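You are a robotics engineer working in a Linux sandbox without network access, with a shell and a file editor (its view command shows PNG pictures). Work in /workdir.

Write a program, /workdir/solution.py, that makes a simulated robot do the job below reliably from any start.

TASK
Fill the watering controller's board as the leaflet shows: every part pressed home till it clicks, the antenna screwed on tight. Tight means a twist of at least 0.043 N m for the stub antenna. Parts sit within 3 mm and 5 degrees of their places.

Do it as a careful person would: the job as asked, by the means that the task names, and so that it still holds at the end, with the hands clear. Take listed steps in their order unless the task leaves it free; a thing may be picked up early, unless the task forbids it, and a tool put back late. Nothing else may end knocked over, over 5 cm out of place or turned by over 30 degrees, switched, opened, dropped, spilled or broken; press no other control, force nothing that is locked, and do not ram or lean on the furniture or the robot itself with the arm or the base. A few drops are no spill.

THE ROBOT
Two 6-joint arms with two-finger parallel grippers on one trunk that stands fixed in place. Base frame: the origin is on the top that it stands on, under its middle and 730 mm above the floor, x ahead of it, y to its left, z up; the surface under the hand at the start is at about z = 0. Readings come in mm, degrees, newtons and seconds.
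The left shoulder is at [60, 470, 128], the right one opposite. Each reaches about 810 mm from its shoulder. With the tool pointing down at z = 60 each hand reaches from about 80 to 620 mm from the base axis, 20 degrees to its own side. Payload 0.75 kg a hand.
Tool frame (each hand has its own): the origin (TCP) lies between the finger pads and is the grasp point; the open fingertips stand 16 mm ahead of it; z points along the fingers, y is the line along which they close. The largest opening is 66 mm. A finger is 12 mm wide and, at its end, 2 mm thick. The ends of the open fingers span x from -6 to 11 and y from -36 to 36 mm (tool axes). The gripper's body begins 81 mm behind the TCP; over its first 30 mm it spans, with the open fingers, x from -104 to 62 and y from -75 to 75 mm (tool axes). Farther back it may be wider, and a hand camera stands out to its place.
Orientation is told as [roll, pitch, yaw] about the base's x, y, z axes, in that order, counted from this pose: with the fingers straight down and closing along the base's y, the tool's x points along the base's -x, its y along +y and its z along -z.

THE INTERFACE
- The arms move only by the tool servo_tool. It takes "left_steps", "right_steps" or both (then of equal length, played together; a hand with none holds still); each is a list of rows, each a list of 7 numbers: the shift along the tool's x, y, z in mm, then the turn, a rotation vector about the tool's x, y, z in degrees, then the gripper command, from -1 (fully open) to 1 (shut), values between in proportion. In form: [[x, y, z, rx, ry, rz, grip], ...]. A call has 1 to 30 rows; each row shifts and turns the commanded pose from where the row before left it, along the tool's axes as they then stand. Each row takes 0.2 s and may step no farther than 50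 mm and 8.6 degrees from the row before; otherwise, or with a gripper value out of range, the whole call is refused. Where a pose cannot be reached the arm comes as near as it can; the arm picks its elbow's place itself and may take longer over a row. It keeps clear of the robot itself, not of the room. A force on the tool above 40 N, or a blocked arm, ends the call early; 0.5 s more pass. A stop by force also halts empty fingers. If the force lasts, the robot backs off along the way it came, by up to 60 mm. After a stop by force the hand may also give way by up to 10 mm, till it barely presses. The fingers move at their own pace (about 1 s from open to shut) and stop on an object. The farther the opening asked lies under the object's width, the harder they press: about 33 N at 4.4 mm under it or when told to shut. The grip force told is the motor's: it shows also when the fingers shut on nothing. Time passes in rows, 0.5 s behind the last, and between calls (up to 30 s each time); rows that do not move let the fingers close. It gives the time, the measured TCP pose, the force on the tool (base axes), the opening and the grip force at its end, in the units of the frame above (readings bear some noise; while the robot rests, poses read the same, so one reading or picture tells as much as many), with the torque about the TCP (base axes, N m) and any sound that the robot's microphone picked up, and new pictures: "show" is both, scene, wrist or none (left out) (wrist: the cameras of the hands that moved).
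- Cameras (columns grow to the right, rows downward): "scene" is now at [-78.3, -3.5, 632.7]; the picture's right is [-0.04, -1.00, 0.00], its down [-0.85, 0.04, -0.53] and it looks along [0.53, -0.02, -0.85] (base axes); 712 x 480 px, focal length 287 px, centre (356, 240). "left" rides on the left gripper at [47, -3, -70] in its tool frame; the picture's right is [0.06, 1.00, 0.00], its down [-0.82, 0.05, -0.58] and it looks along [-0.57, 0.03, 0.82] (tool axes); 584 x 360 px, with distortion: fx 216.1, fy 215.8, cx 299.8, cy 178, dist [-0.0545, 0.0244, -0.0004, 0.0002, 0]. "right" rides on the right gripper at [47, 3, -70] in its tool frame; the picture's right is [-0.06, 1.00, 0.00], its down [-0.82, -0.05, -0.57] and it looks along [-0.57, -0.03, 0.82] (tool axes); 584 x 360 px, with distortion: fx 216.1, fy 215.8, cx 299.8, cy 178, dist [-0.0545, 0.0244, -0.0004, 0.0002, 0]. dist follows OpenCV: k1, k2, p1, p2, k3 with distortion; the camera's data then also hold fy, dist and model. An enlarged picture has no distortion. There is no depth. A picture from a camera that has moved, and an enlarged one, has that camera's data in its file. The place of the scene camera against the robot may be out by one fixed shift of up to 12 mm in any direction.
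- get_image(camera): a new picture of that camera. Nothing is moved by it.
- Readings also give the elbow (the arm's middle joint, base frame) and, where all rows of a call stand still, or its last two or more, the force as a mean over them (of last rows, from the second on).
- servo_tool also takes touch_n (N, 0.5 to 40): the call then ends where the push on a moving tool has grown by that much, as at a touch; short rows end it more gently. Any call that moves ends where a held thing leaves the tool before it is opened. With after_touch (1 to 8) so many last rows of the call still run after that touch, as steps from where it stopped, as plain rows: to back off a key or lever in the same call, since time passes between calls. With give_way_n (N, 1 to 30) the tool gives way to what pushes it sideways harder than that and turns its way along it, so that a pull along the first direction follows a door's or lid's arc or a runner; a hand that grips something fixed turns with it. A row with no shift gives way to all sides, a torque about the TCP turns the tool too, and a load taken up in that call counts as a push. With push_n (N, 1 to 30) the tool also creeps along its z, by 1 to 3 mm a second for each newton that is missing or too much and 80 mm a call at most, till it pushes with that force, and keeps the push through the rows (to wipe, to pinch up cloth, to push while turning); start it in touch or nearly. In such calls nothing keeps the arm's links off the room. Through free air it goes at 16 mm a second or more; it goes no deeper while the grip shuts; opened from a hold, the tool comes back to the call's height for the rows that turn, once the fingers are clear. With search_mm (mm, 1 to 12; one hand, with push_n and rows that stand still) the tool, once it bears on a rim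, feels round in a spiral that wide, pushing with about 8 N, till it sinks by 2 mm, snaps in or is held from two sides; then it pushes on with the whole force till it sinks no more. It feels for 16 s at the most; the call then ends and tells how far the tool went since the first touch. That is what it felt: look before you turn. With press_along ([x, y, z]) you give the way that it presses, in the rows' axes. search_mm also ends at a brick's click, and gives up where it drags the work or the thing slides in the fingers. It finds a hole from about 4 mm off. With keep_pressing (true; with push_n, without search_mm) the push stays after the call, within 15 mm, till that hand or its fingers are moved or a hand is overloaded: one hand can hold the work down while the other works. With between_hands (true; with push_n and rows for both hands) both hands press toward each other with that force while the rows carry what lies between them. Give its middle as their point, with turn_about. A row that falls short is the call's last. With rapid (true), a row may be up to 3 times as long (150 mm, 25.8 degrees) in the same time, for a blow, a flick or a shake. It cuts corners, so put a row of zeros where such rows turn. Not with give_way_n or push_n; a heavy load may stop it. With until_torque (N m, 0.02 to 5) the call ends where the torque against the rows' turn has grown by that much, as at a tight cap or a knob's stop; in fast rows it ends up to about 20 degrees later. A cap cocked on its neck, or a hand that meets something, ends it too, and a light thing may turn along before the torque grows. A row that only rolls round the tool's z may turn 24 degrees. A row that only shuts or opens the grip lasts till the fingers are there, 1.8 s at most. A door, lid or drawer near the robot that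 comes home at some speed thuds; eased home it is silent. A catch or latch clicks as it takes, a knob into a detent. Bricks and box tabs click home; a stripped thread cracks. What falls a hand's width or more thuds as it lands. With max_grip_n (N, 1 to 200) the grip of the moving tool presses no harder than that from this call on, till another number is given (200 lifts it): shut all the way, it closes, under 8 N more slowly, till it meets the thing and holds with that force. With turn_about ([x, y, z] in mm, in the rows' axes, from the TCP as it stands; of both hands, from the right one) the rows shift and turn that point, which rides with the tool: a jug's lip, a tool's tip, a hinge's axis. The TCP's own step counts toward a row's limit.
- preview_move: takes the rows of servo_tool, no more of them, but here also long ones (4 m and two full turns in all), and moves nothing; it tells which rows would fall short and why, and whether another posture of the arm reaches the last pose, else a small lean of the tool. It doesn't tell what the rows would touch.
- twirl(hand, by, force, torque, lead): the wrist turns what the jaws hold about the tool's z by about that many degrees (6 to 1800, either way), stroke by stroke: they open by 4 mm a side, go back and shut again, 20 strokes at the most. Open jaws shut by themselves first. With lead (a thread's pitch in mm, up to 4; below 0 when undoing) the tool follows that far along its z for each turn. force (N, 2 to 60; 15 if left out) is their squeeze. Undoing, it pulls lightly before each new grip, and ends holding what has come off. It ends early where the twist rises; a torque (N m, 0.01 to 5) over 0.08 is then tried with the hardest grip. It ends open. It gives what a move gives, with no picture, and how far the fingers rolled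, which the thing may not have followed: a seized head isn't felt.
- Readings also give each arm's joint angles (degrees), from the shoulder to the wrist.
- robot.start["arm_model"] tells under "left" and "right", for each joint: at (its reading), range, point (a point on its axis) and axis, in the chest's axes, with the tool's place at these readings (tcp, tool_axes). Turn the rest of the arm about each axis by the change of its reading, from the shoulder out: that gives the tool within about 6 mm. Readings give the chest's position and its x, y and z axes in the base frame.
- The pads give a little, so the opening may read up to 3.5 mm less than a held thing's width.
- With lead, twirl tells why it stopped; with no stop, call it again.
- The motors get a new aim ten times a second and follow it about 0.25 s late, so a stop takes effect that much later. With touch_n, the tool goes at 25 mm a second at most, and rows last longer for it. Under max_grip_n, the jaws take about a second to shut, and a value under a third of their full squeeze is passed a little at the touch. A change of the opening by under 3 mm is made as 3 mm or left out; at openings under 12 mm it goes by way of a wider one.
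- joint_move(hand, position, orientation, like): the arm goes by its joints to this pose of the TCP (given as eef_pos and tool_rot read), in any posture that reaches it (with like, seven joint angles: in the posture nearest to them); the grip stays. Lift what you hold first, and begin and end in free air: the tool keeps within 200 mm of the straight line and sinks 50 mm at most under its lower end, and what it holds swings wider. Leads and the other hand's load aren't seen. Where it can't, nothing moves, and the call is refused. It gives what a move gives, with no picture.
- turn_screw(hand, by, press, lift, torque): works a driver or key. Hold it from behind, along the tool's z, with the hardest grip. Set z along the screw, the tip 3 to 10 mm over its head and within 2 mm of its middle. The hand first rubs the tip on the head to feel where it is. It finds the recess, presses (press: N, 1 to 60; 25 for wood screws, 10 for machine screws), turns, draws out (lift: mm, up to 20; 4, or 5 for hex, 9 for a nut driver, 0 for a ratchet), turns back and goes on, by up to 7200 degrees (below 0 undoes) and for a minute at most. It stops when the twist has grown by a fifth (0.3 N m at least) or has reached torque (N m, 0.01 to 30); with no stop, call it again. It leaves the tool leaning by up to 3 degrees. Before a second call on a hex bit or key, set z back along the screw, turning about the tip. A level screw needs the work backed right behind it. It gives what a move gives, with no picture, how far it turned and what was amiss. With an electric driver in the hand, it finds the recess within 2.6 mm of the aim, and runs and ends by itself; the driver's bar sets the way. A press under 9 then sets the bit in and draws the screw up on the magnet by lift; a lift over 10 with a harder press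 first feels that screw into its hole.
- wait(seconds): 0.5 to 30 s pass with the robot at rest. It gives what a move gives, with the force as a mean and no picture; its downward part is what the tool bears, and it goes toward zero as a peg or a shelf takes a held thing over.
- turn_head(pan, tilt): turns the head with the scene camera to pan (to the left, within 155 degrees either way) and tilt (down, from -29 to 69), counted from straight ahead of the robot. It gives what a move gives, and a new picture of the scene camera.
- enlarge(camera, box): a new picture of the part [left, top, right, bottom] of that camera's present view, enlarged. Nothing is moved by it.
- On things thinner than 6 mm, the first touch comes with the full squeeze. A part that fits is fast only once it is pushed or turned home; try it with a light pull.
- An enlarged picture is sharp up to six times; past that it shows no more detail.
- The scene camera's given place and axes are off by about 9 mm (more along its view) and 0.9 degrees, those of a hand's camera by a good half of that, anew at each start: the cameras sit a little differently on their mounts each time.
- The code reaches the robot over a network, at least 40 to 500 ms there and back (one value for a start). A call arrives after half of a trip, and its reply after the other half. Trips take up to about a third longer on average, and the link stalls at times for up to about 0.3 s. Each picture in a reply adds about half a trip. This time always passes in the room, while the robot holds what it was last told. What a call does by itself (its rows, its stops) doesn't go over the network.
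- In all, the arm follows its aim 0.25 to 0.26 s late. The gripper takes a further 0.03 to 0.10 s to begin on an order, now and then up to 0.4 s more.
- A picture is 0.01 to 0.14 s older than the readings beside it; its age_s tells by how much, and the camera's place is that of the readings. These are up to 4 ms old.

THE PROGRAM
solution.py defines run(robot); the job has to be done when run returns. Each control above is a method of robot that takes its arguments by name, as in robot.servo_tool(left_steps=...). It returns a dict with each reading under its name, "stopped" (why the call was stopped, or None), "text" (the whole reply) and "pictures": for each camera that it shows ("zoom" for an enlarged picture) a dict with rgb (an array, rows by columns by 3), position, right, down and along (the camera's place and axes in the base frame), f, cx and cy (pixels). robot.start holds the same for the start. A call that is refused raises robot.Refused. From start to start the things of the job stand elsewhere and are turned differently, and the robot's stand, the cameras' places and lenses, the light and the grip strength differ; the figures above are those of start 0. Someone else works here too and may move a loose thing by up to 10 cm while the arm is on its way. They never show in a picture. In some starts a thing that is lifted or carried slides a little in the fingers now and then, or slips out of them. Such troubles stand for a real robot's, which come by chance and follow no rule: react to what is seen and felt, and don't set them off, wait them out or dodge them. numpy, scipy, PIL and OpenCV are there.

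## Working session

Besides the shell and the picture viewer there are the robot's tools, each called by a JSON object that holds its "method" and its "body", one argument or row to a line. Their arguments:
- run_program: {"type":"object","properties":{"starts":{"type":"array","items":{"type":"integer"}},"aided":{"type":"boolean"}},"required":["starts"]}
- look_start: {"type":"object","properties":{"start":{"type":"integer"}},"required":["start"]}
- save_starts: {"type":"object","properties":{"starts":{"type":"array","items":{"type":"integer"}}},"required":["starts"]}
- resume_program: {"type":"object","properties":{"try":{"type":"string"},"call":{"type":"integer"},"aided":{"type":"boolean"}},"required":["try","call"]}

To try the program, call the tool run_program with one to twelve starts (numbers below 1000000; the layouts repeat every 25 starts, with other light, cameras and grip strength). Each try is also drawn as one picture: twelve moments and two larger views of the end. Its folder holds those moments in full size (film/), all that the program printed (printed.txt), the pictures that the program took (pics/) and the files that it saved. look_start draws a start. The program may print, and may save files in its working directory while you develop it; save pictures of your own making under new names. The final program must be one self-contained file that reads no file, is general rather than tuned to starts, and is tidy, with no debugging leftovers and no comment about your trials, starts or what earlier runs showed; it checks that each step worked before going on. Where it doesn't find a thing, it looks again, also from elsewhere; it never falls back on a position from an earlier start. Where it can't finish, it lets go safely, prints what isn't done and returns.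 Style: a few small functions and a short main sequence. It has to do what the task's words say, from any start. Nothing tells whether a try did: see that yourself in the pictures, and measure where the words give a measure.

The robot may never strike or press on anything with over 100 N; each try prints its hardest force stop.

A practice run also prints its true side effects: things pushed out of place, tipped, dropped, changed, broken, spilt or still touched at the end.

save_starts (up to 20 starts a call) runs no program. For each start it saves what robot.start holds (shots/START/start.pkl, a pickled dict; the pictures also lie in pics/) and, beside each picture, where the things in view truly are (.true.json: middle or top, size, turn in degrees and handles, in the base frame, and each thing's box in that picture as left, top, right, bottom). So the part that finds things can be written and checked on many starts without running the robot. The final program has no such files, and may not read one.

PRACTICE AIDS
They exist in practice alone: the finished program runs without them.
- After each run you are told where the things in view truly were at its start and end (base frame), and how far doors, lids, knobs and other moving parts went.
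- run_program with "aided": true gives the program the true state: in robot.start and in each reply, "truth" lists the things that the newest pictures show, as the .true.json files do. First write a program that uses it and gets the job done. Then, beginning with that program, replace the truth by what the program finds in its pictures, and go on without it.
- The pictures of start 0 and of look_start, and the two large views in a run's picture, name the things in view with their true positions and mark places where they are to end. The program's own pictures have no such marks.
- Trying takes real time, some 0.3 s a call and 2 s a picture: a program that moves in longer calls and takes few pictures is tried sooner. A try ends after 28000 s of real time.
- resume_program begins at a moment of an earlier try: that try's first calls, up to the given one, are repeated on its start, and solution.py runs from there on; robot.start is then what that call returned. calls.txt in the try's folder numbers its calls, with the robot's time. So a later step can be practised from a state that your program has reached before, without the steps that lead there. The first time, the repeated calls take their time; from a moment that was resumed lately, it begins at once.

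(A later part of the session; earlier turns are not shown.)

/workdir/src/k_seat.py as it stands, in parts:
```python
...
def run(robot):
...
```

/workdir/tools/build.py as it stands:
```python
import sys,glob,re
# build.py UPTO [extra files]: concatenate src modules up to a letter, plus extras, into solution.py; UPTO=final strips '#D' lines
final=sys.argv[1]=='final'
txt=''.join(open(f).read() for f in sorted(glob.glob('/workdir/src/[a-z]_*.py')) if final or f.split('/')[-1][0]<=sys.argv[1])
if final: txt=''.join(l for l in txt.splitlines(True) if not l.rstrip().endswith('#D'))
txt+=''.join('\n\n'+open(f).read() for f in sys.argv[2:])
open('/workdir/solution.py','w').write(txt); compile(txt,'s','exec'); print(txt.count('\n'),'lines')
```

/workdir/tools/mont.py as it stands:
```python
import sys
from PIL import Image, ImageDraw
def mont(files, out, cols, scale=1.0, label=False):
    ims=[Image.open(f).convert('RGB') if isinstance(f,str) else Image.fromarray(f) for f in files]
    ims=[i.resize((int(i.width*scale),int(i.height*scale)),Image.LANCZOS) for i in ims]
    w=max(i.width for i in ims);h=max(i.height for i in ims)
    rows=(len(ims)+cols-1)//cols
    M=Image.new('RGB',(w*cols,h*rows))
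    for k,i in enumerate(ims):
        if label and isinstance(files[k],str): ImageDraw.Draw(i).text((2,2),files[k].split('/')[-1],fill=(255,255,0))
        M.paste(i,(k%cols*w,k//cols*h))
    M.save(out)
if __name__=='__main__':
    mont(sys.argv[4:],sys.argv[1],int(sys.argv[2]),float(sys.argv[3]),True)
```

View /workdir/tmp/ends027.png

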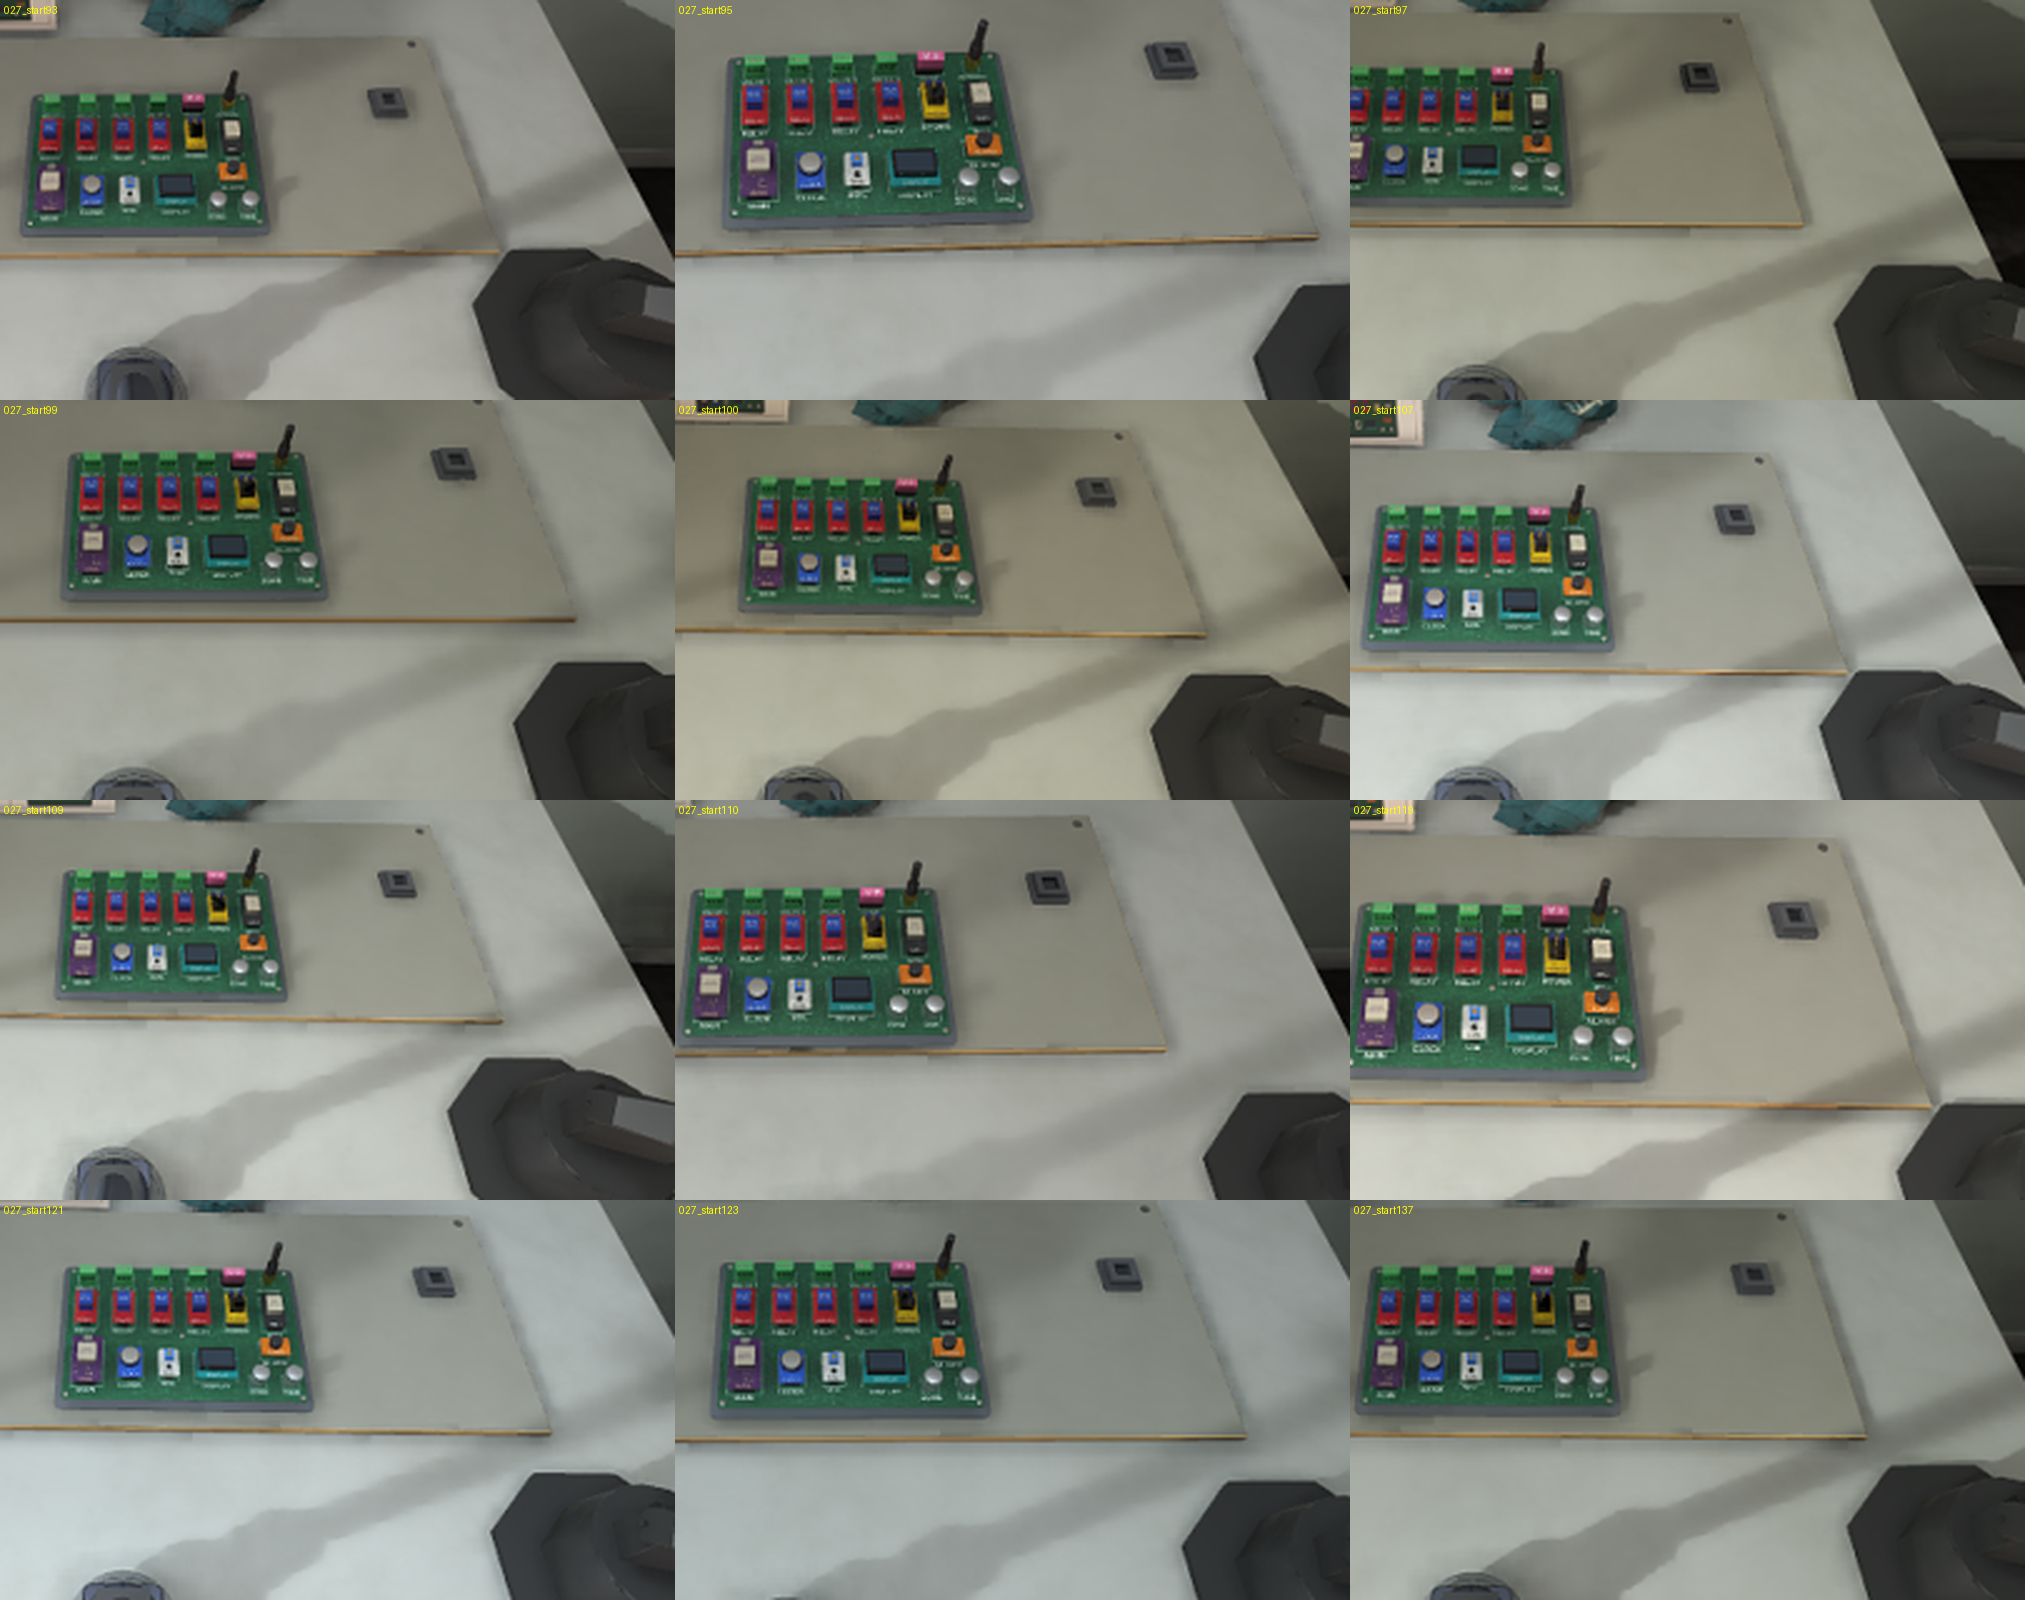

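```bash
cd /workdir; ls runs | head -20; ls runs/001_start0 runs/001_start0/pics 2>/dev/null | head -80; ls tmp/*.png | grep -i -E "leaf|step" 
```

```text
002_start1
004_start0
005_start0
006_start0
007_start0
007_start12
007_start23
008_start0
008_start2
008_start4
008_start8
009_start1
009_start3
010_start1
011_start1
012_start3
013_start0
013_start12
013_start13
013_start17
```

```bash
cd /workdir; for d in runs/002_start1 runs/004_start0 runs/005_start0; do echo $d; ls $d | tr '\n' ' '; ls $d/pics | grep png | tr '\n' ' '; echo; done; ls; find . -iname "*leaf*" | head
```

```text
runs/002_start1
pics 000_left.png 000_right.png 000_scene.png 
runs/004_start0
calls.txt film film.png pics printed.txt solution.py 000_left.png 000_right.png 000_scene.png 003_scene.png 004_zoom.png 005_zoom.png 006_zoom.png 007_zoom.png 008_zoom.png 009_zoom.png 010_zoom.png 011_zoom.png 
runs/005_start0
calls.txt film film.png pics printed.txt solution.py 000_left.png 000_right.png 000_scene.png 003_scene.png 004_zoom.png 005_zoom.png 006_zoom.png 007_zoom.png 009_left.png 010_zoom.png 011_zoom.png 012_zoom.png 013_zoom.png 014_zoom.png 015_zoom.png 
exp
pics
runs
shots
solution.py
src
start0
tmp
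tools
truth_all.txt
```

```bash
cd /workdir; python tools/mont.py tmp/leaf.png 3 1.0 runs/005_start0/pics/0{04,05,06,07,10,11,12,13,14}_zoom.png
```

```text
(no output)
```

View /workdir/tmp/leaf.png

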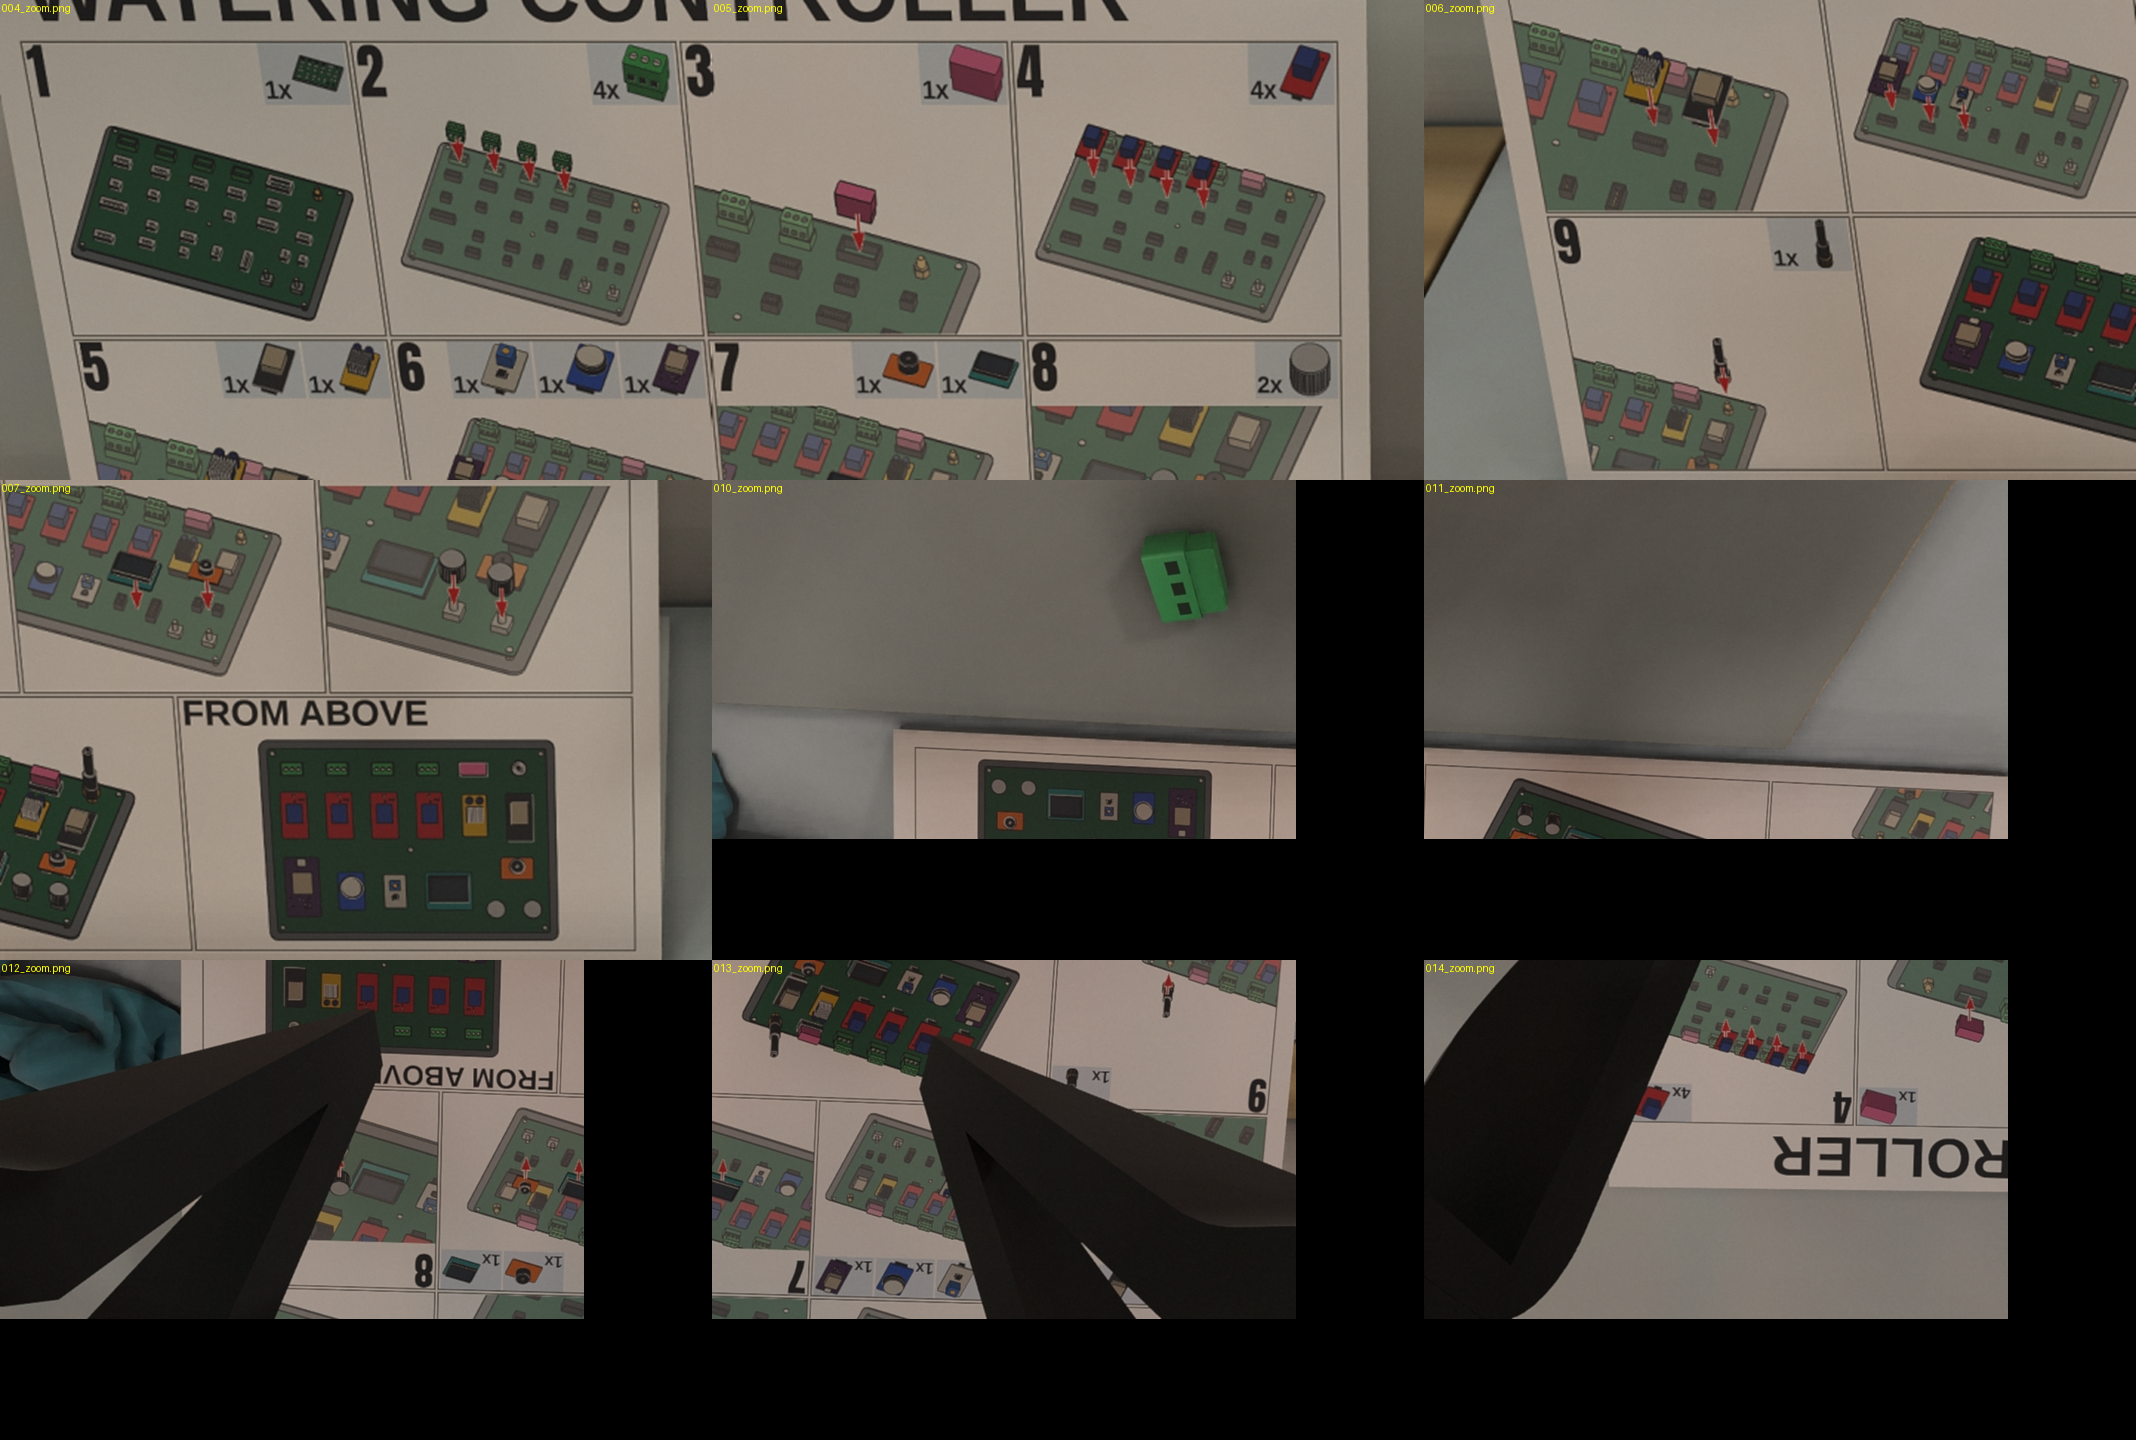

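```bash
cd /workdir; for d in runs/027_start*; do echo "$d calls $(wc -l < $d/calls.txt) time $(tail -1 $d/calls.txt | cut -d' ' -f2) scenes: $(ls $d/pics | grep scene.png | cut -c1-3 | tr '\n' ' ')"; done; sed -n '/^def run/,$p' solution.py; sed -n 1,3p runs/027_start100/calls.txt; sed -n 190,218p runs/027_start100/calls.txt | tr '\n' ';'
```

```text
runs/027_start100 calls 655 time 1151.8 scenes: 000 003 004 025 049 051 215 
runs/027_start107 calls 593 time 1101.0 scenes: 000 003 004 027 053 055 221 
runs/027_start109 calls 627 time 1270.7 scenes: 000 003 004 028 052 054 
runs/027_start110 calls 678 time 1415.6 scenes: 000 003 004 028 052 076 078 
runs/027_start119 calls 592 time 1102.5 scenes: 000 003 004 027 049 051 
runs/027_start121 calls 607 time 1185.3 scenes: 000 003 004 027 050 052 
runs/027_start123 calls 666 time 1363.4 scenes: 000 003 004 027 050 052 
runs/027_start137 calls 650 time 1389.1 scenes: 000 003 004 028 052 054 
runs/027_start93 calls 558 time 956.0 scenes: 000 003 004 025 047 049 
runs/027_start95 calls 593 time 976.8 scenes: 000 003 004 025 046 048 191 
runs/027_start97 calls 603 time 1244.2 scenes: 000 003 004 027 050 052 196 
runs/027_start99 calls 577 time 1021.4 scenes: 000 003 004 029 052 054 
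def run(robot):
    bench = Bench(Rig(robot))
    jobs = [(name, place) for name, kind in KINDS.items() for place in kind.seats]
    try:
        bench.face_board()
        for arm in bench.arms:
            bench.calibrate_arm(arm)
        while jobs:
            fill(bench, *jobs[0])
            jobs.pop(0)
    except (Trouble, Failure) as trouble:
        print(f'Stopped, as {trouble}. Not fitted: {", ".join(name for name, _ in jobs)}.')
        with contextlib.suppress(Trouble):
            free_hands(bench)
    with contextlib.suppress(Trouble):
        bench.park()
1 2.3 s joint_move
2 4.3 s joint_move
3 5.5 s turn_head
190 348.2 s enlarge;191 348.4 s enlarge;192 348.8 s enlarge;193 348.9 s enlarge;194 349.1 s enlarge;195 349.3 s enlarge;196 349.5 s enlarge;197 349.6 s enlarge;198 386.3 s servo_tool;199 388.9 s servo_tool;200 389.0 s enlarge;201 394.6 s servo_tool;202 395.8 s servo_tool;203 397.2 s servo_tool;204 398.2 s servo_tool;205 399.4 s servo_tool;206 400.8 s servo_tool;207 400.9 s enlarge;208 407.7 s servo_tool;209 410.5 s servo_tool;210 410.6 s enlarge;211 412.1 s servo_tool;212 413.3 s servo_tool;213 414.5 s servo_tool;214 415.5 s servo_tool;215 416.4 s servo_tool;216 417.9 s servo_tool;217 421.6 s servo_tool;218 421.6 s enlarge;
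```

```bash
cd /workdir; python - <<'E'
import glob,subprocess
fs=[]
for s,n in ((100,215),(107,221),(95,191),(97,196)):
    L=sorted(glob.glob(f'runs/027_start{s}/pics/*_zoom.png'))
    b=[f for f in L if int(f.split('/')[-1][:3])<n][-4:]
    a=[f for f in L if int(f.split('/')[-1][:3])>n][:1]
    fs+=b+a
subprocess.run(['python','tools/mont.py','tmp/mis.png','5','0.66']+fs)
E
```

```text
(no output)
```

View /workdir/tmp/mis.png

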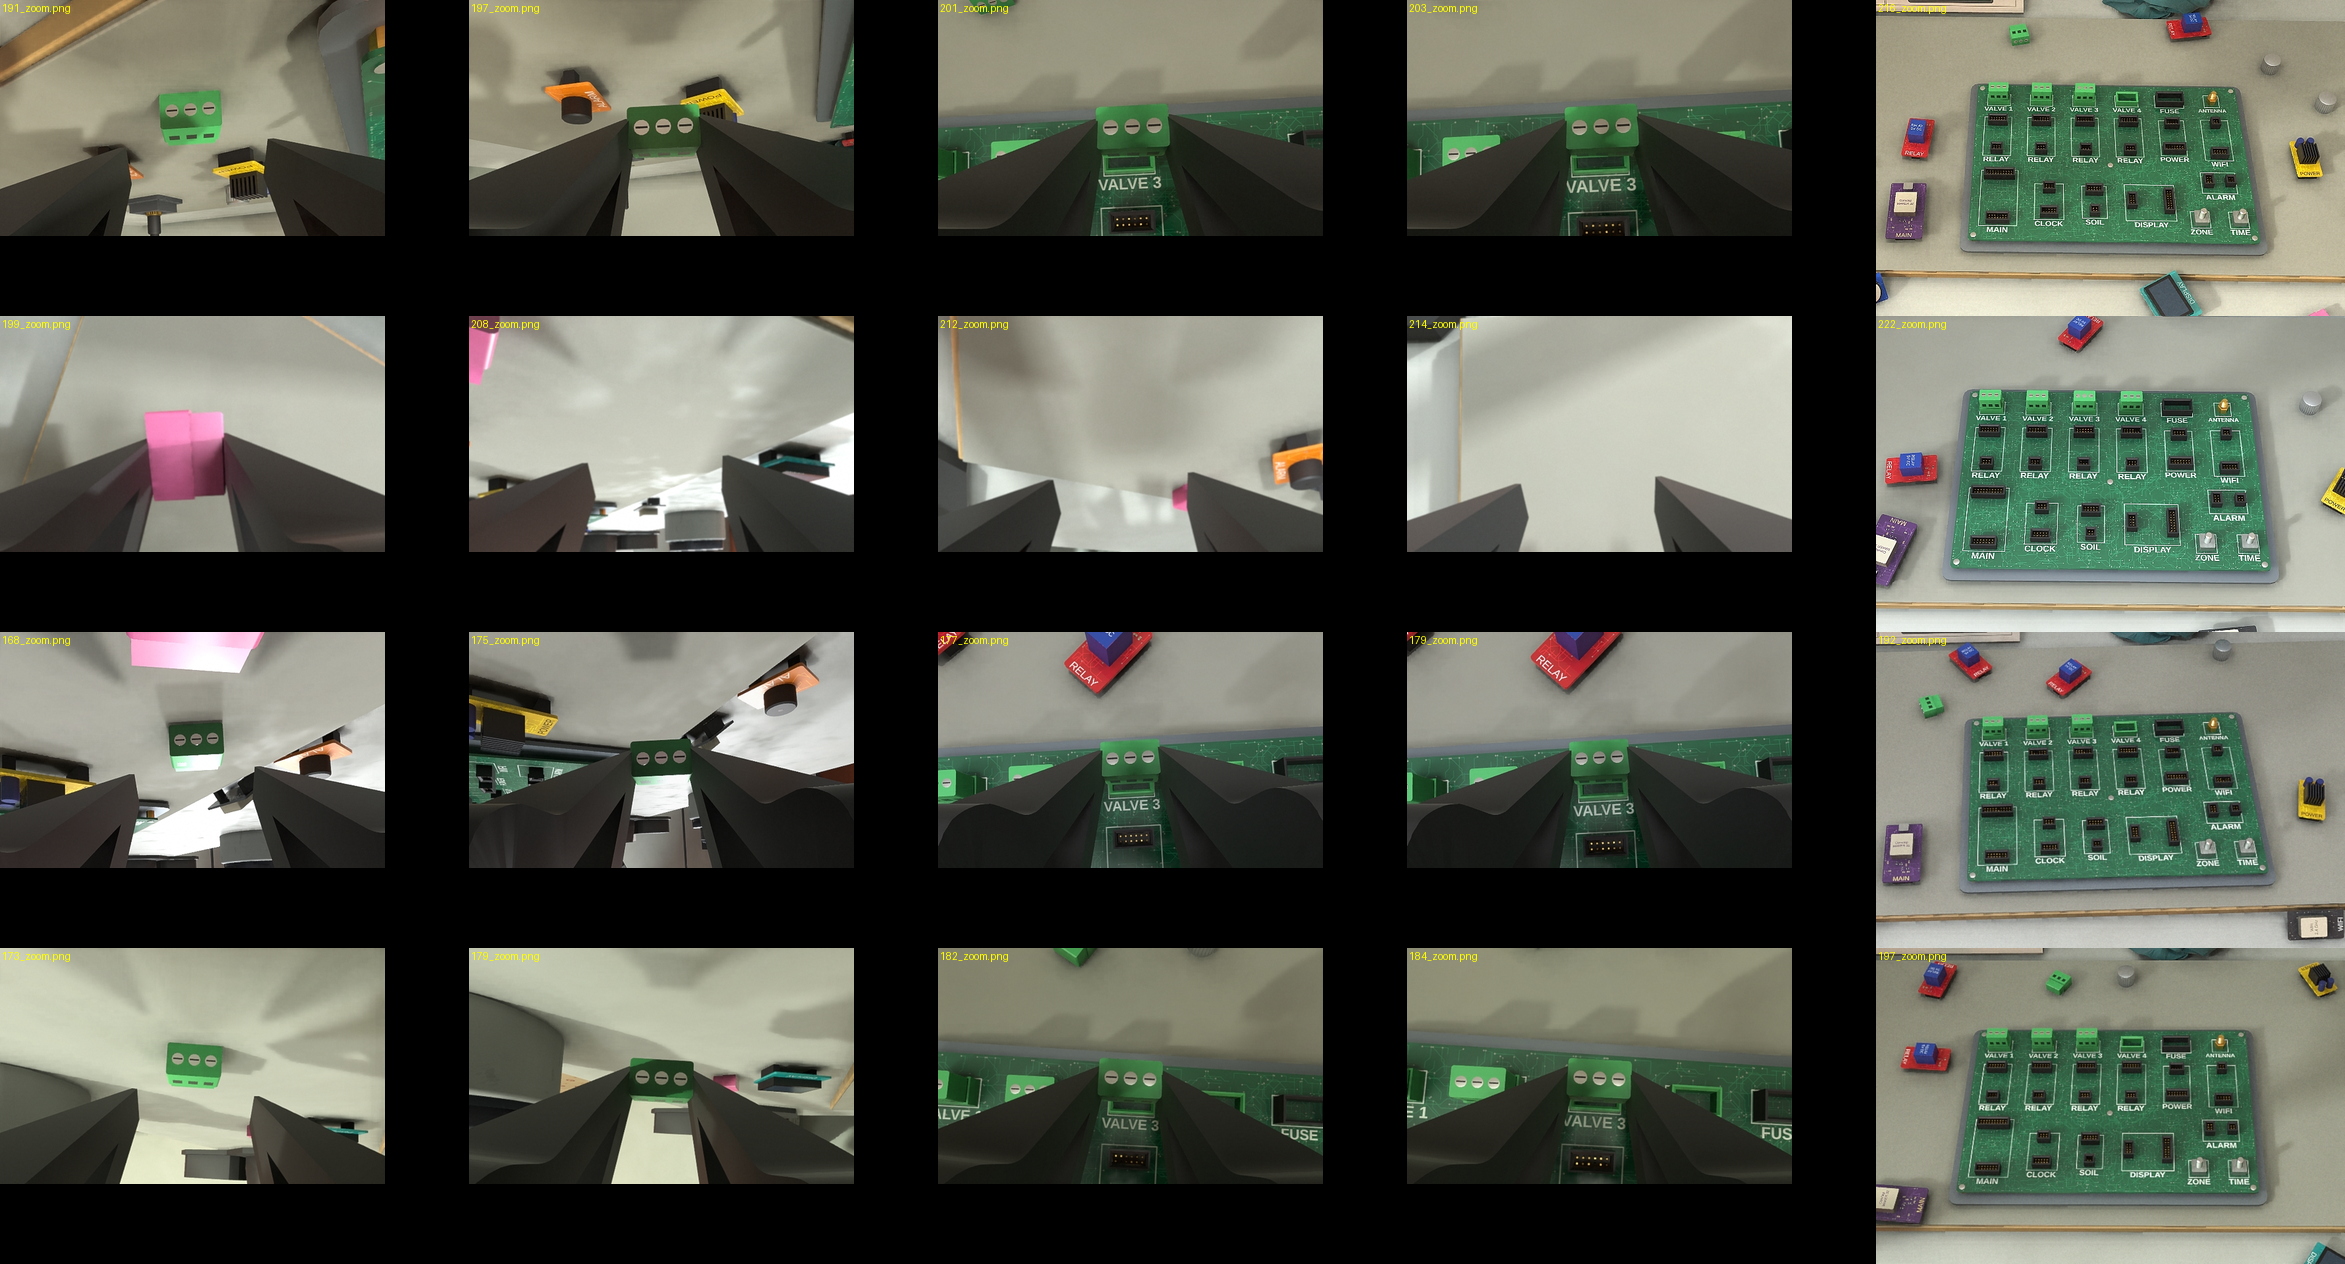

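```bash
cd /workdir; python tools/mont.py tmp/b110.png 4 0.7 runs/027_start110/pics/{000,004,028,052,076,078}_scene.png runs/027_start110/film/{04,11}_*.png
```

```text
(no output)
```

View /workdir/tmp/b110.png

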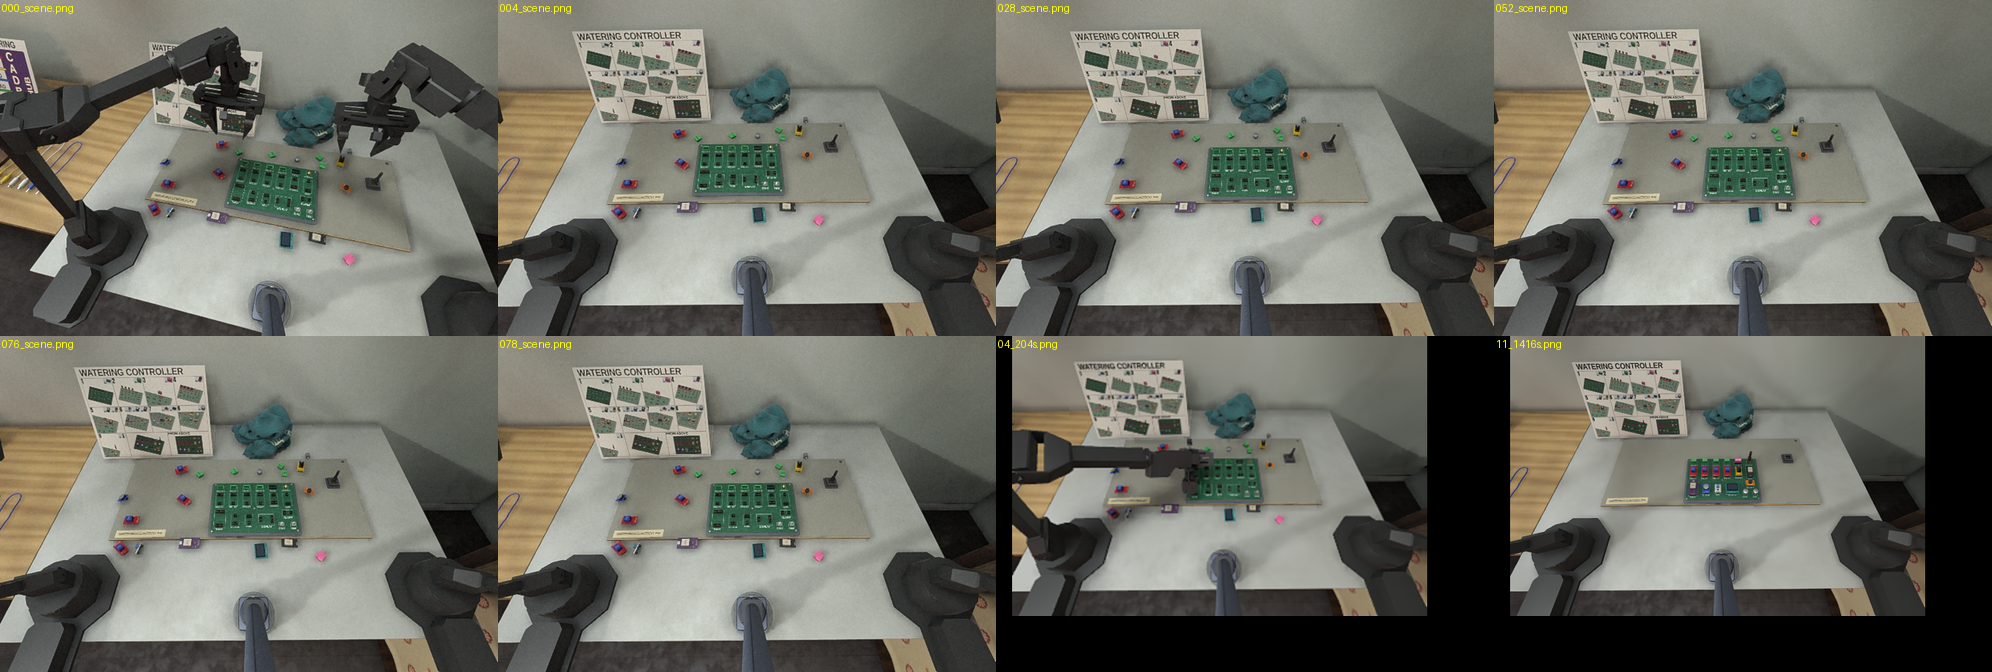

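```bash
cd /workdir; export OMP_NUM_THREADS=1; cat exp/goon.py; python tools/build.py z exp/debug.py exp/goon.py; wc -l solution.py
```

```text
_fill=fill
def fill(bench,name,place):
    try: _fill(bench,name,place)
    except Trouble as t:
        note('GAVE UP',name,t); STATE['gave']=STATE.get('gave',0)+1; print('gave up',name)
        if STATE['gave']>2: raise
        free_hands(bench)
2026 lines
2026 solution.py
```

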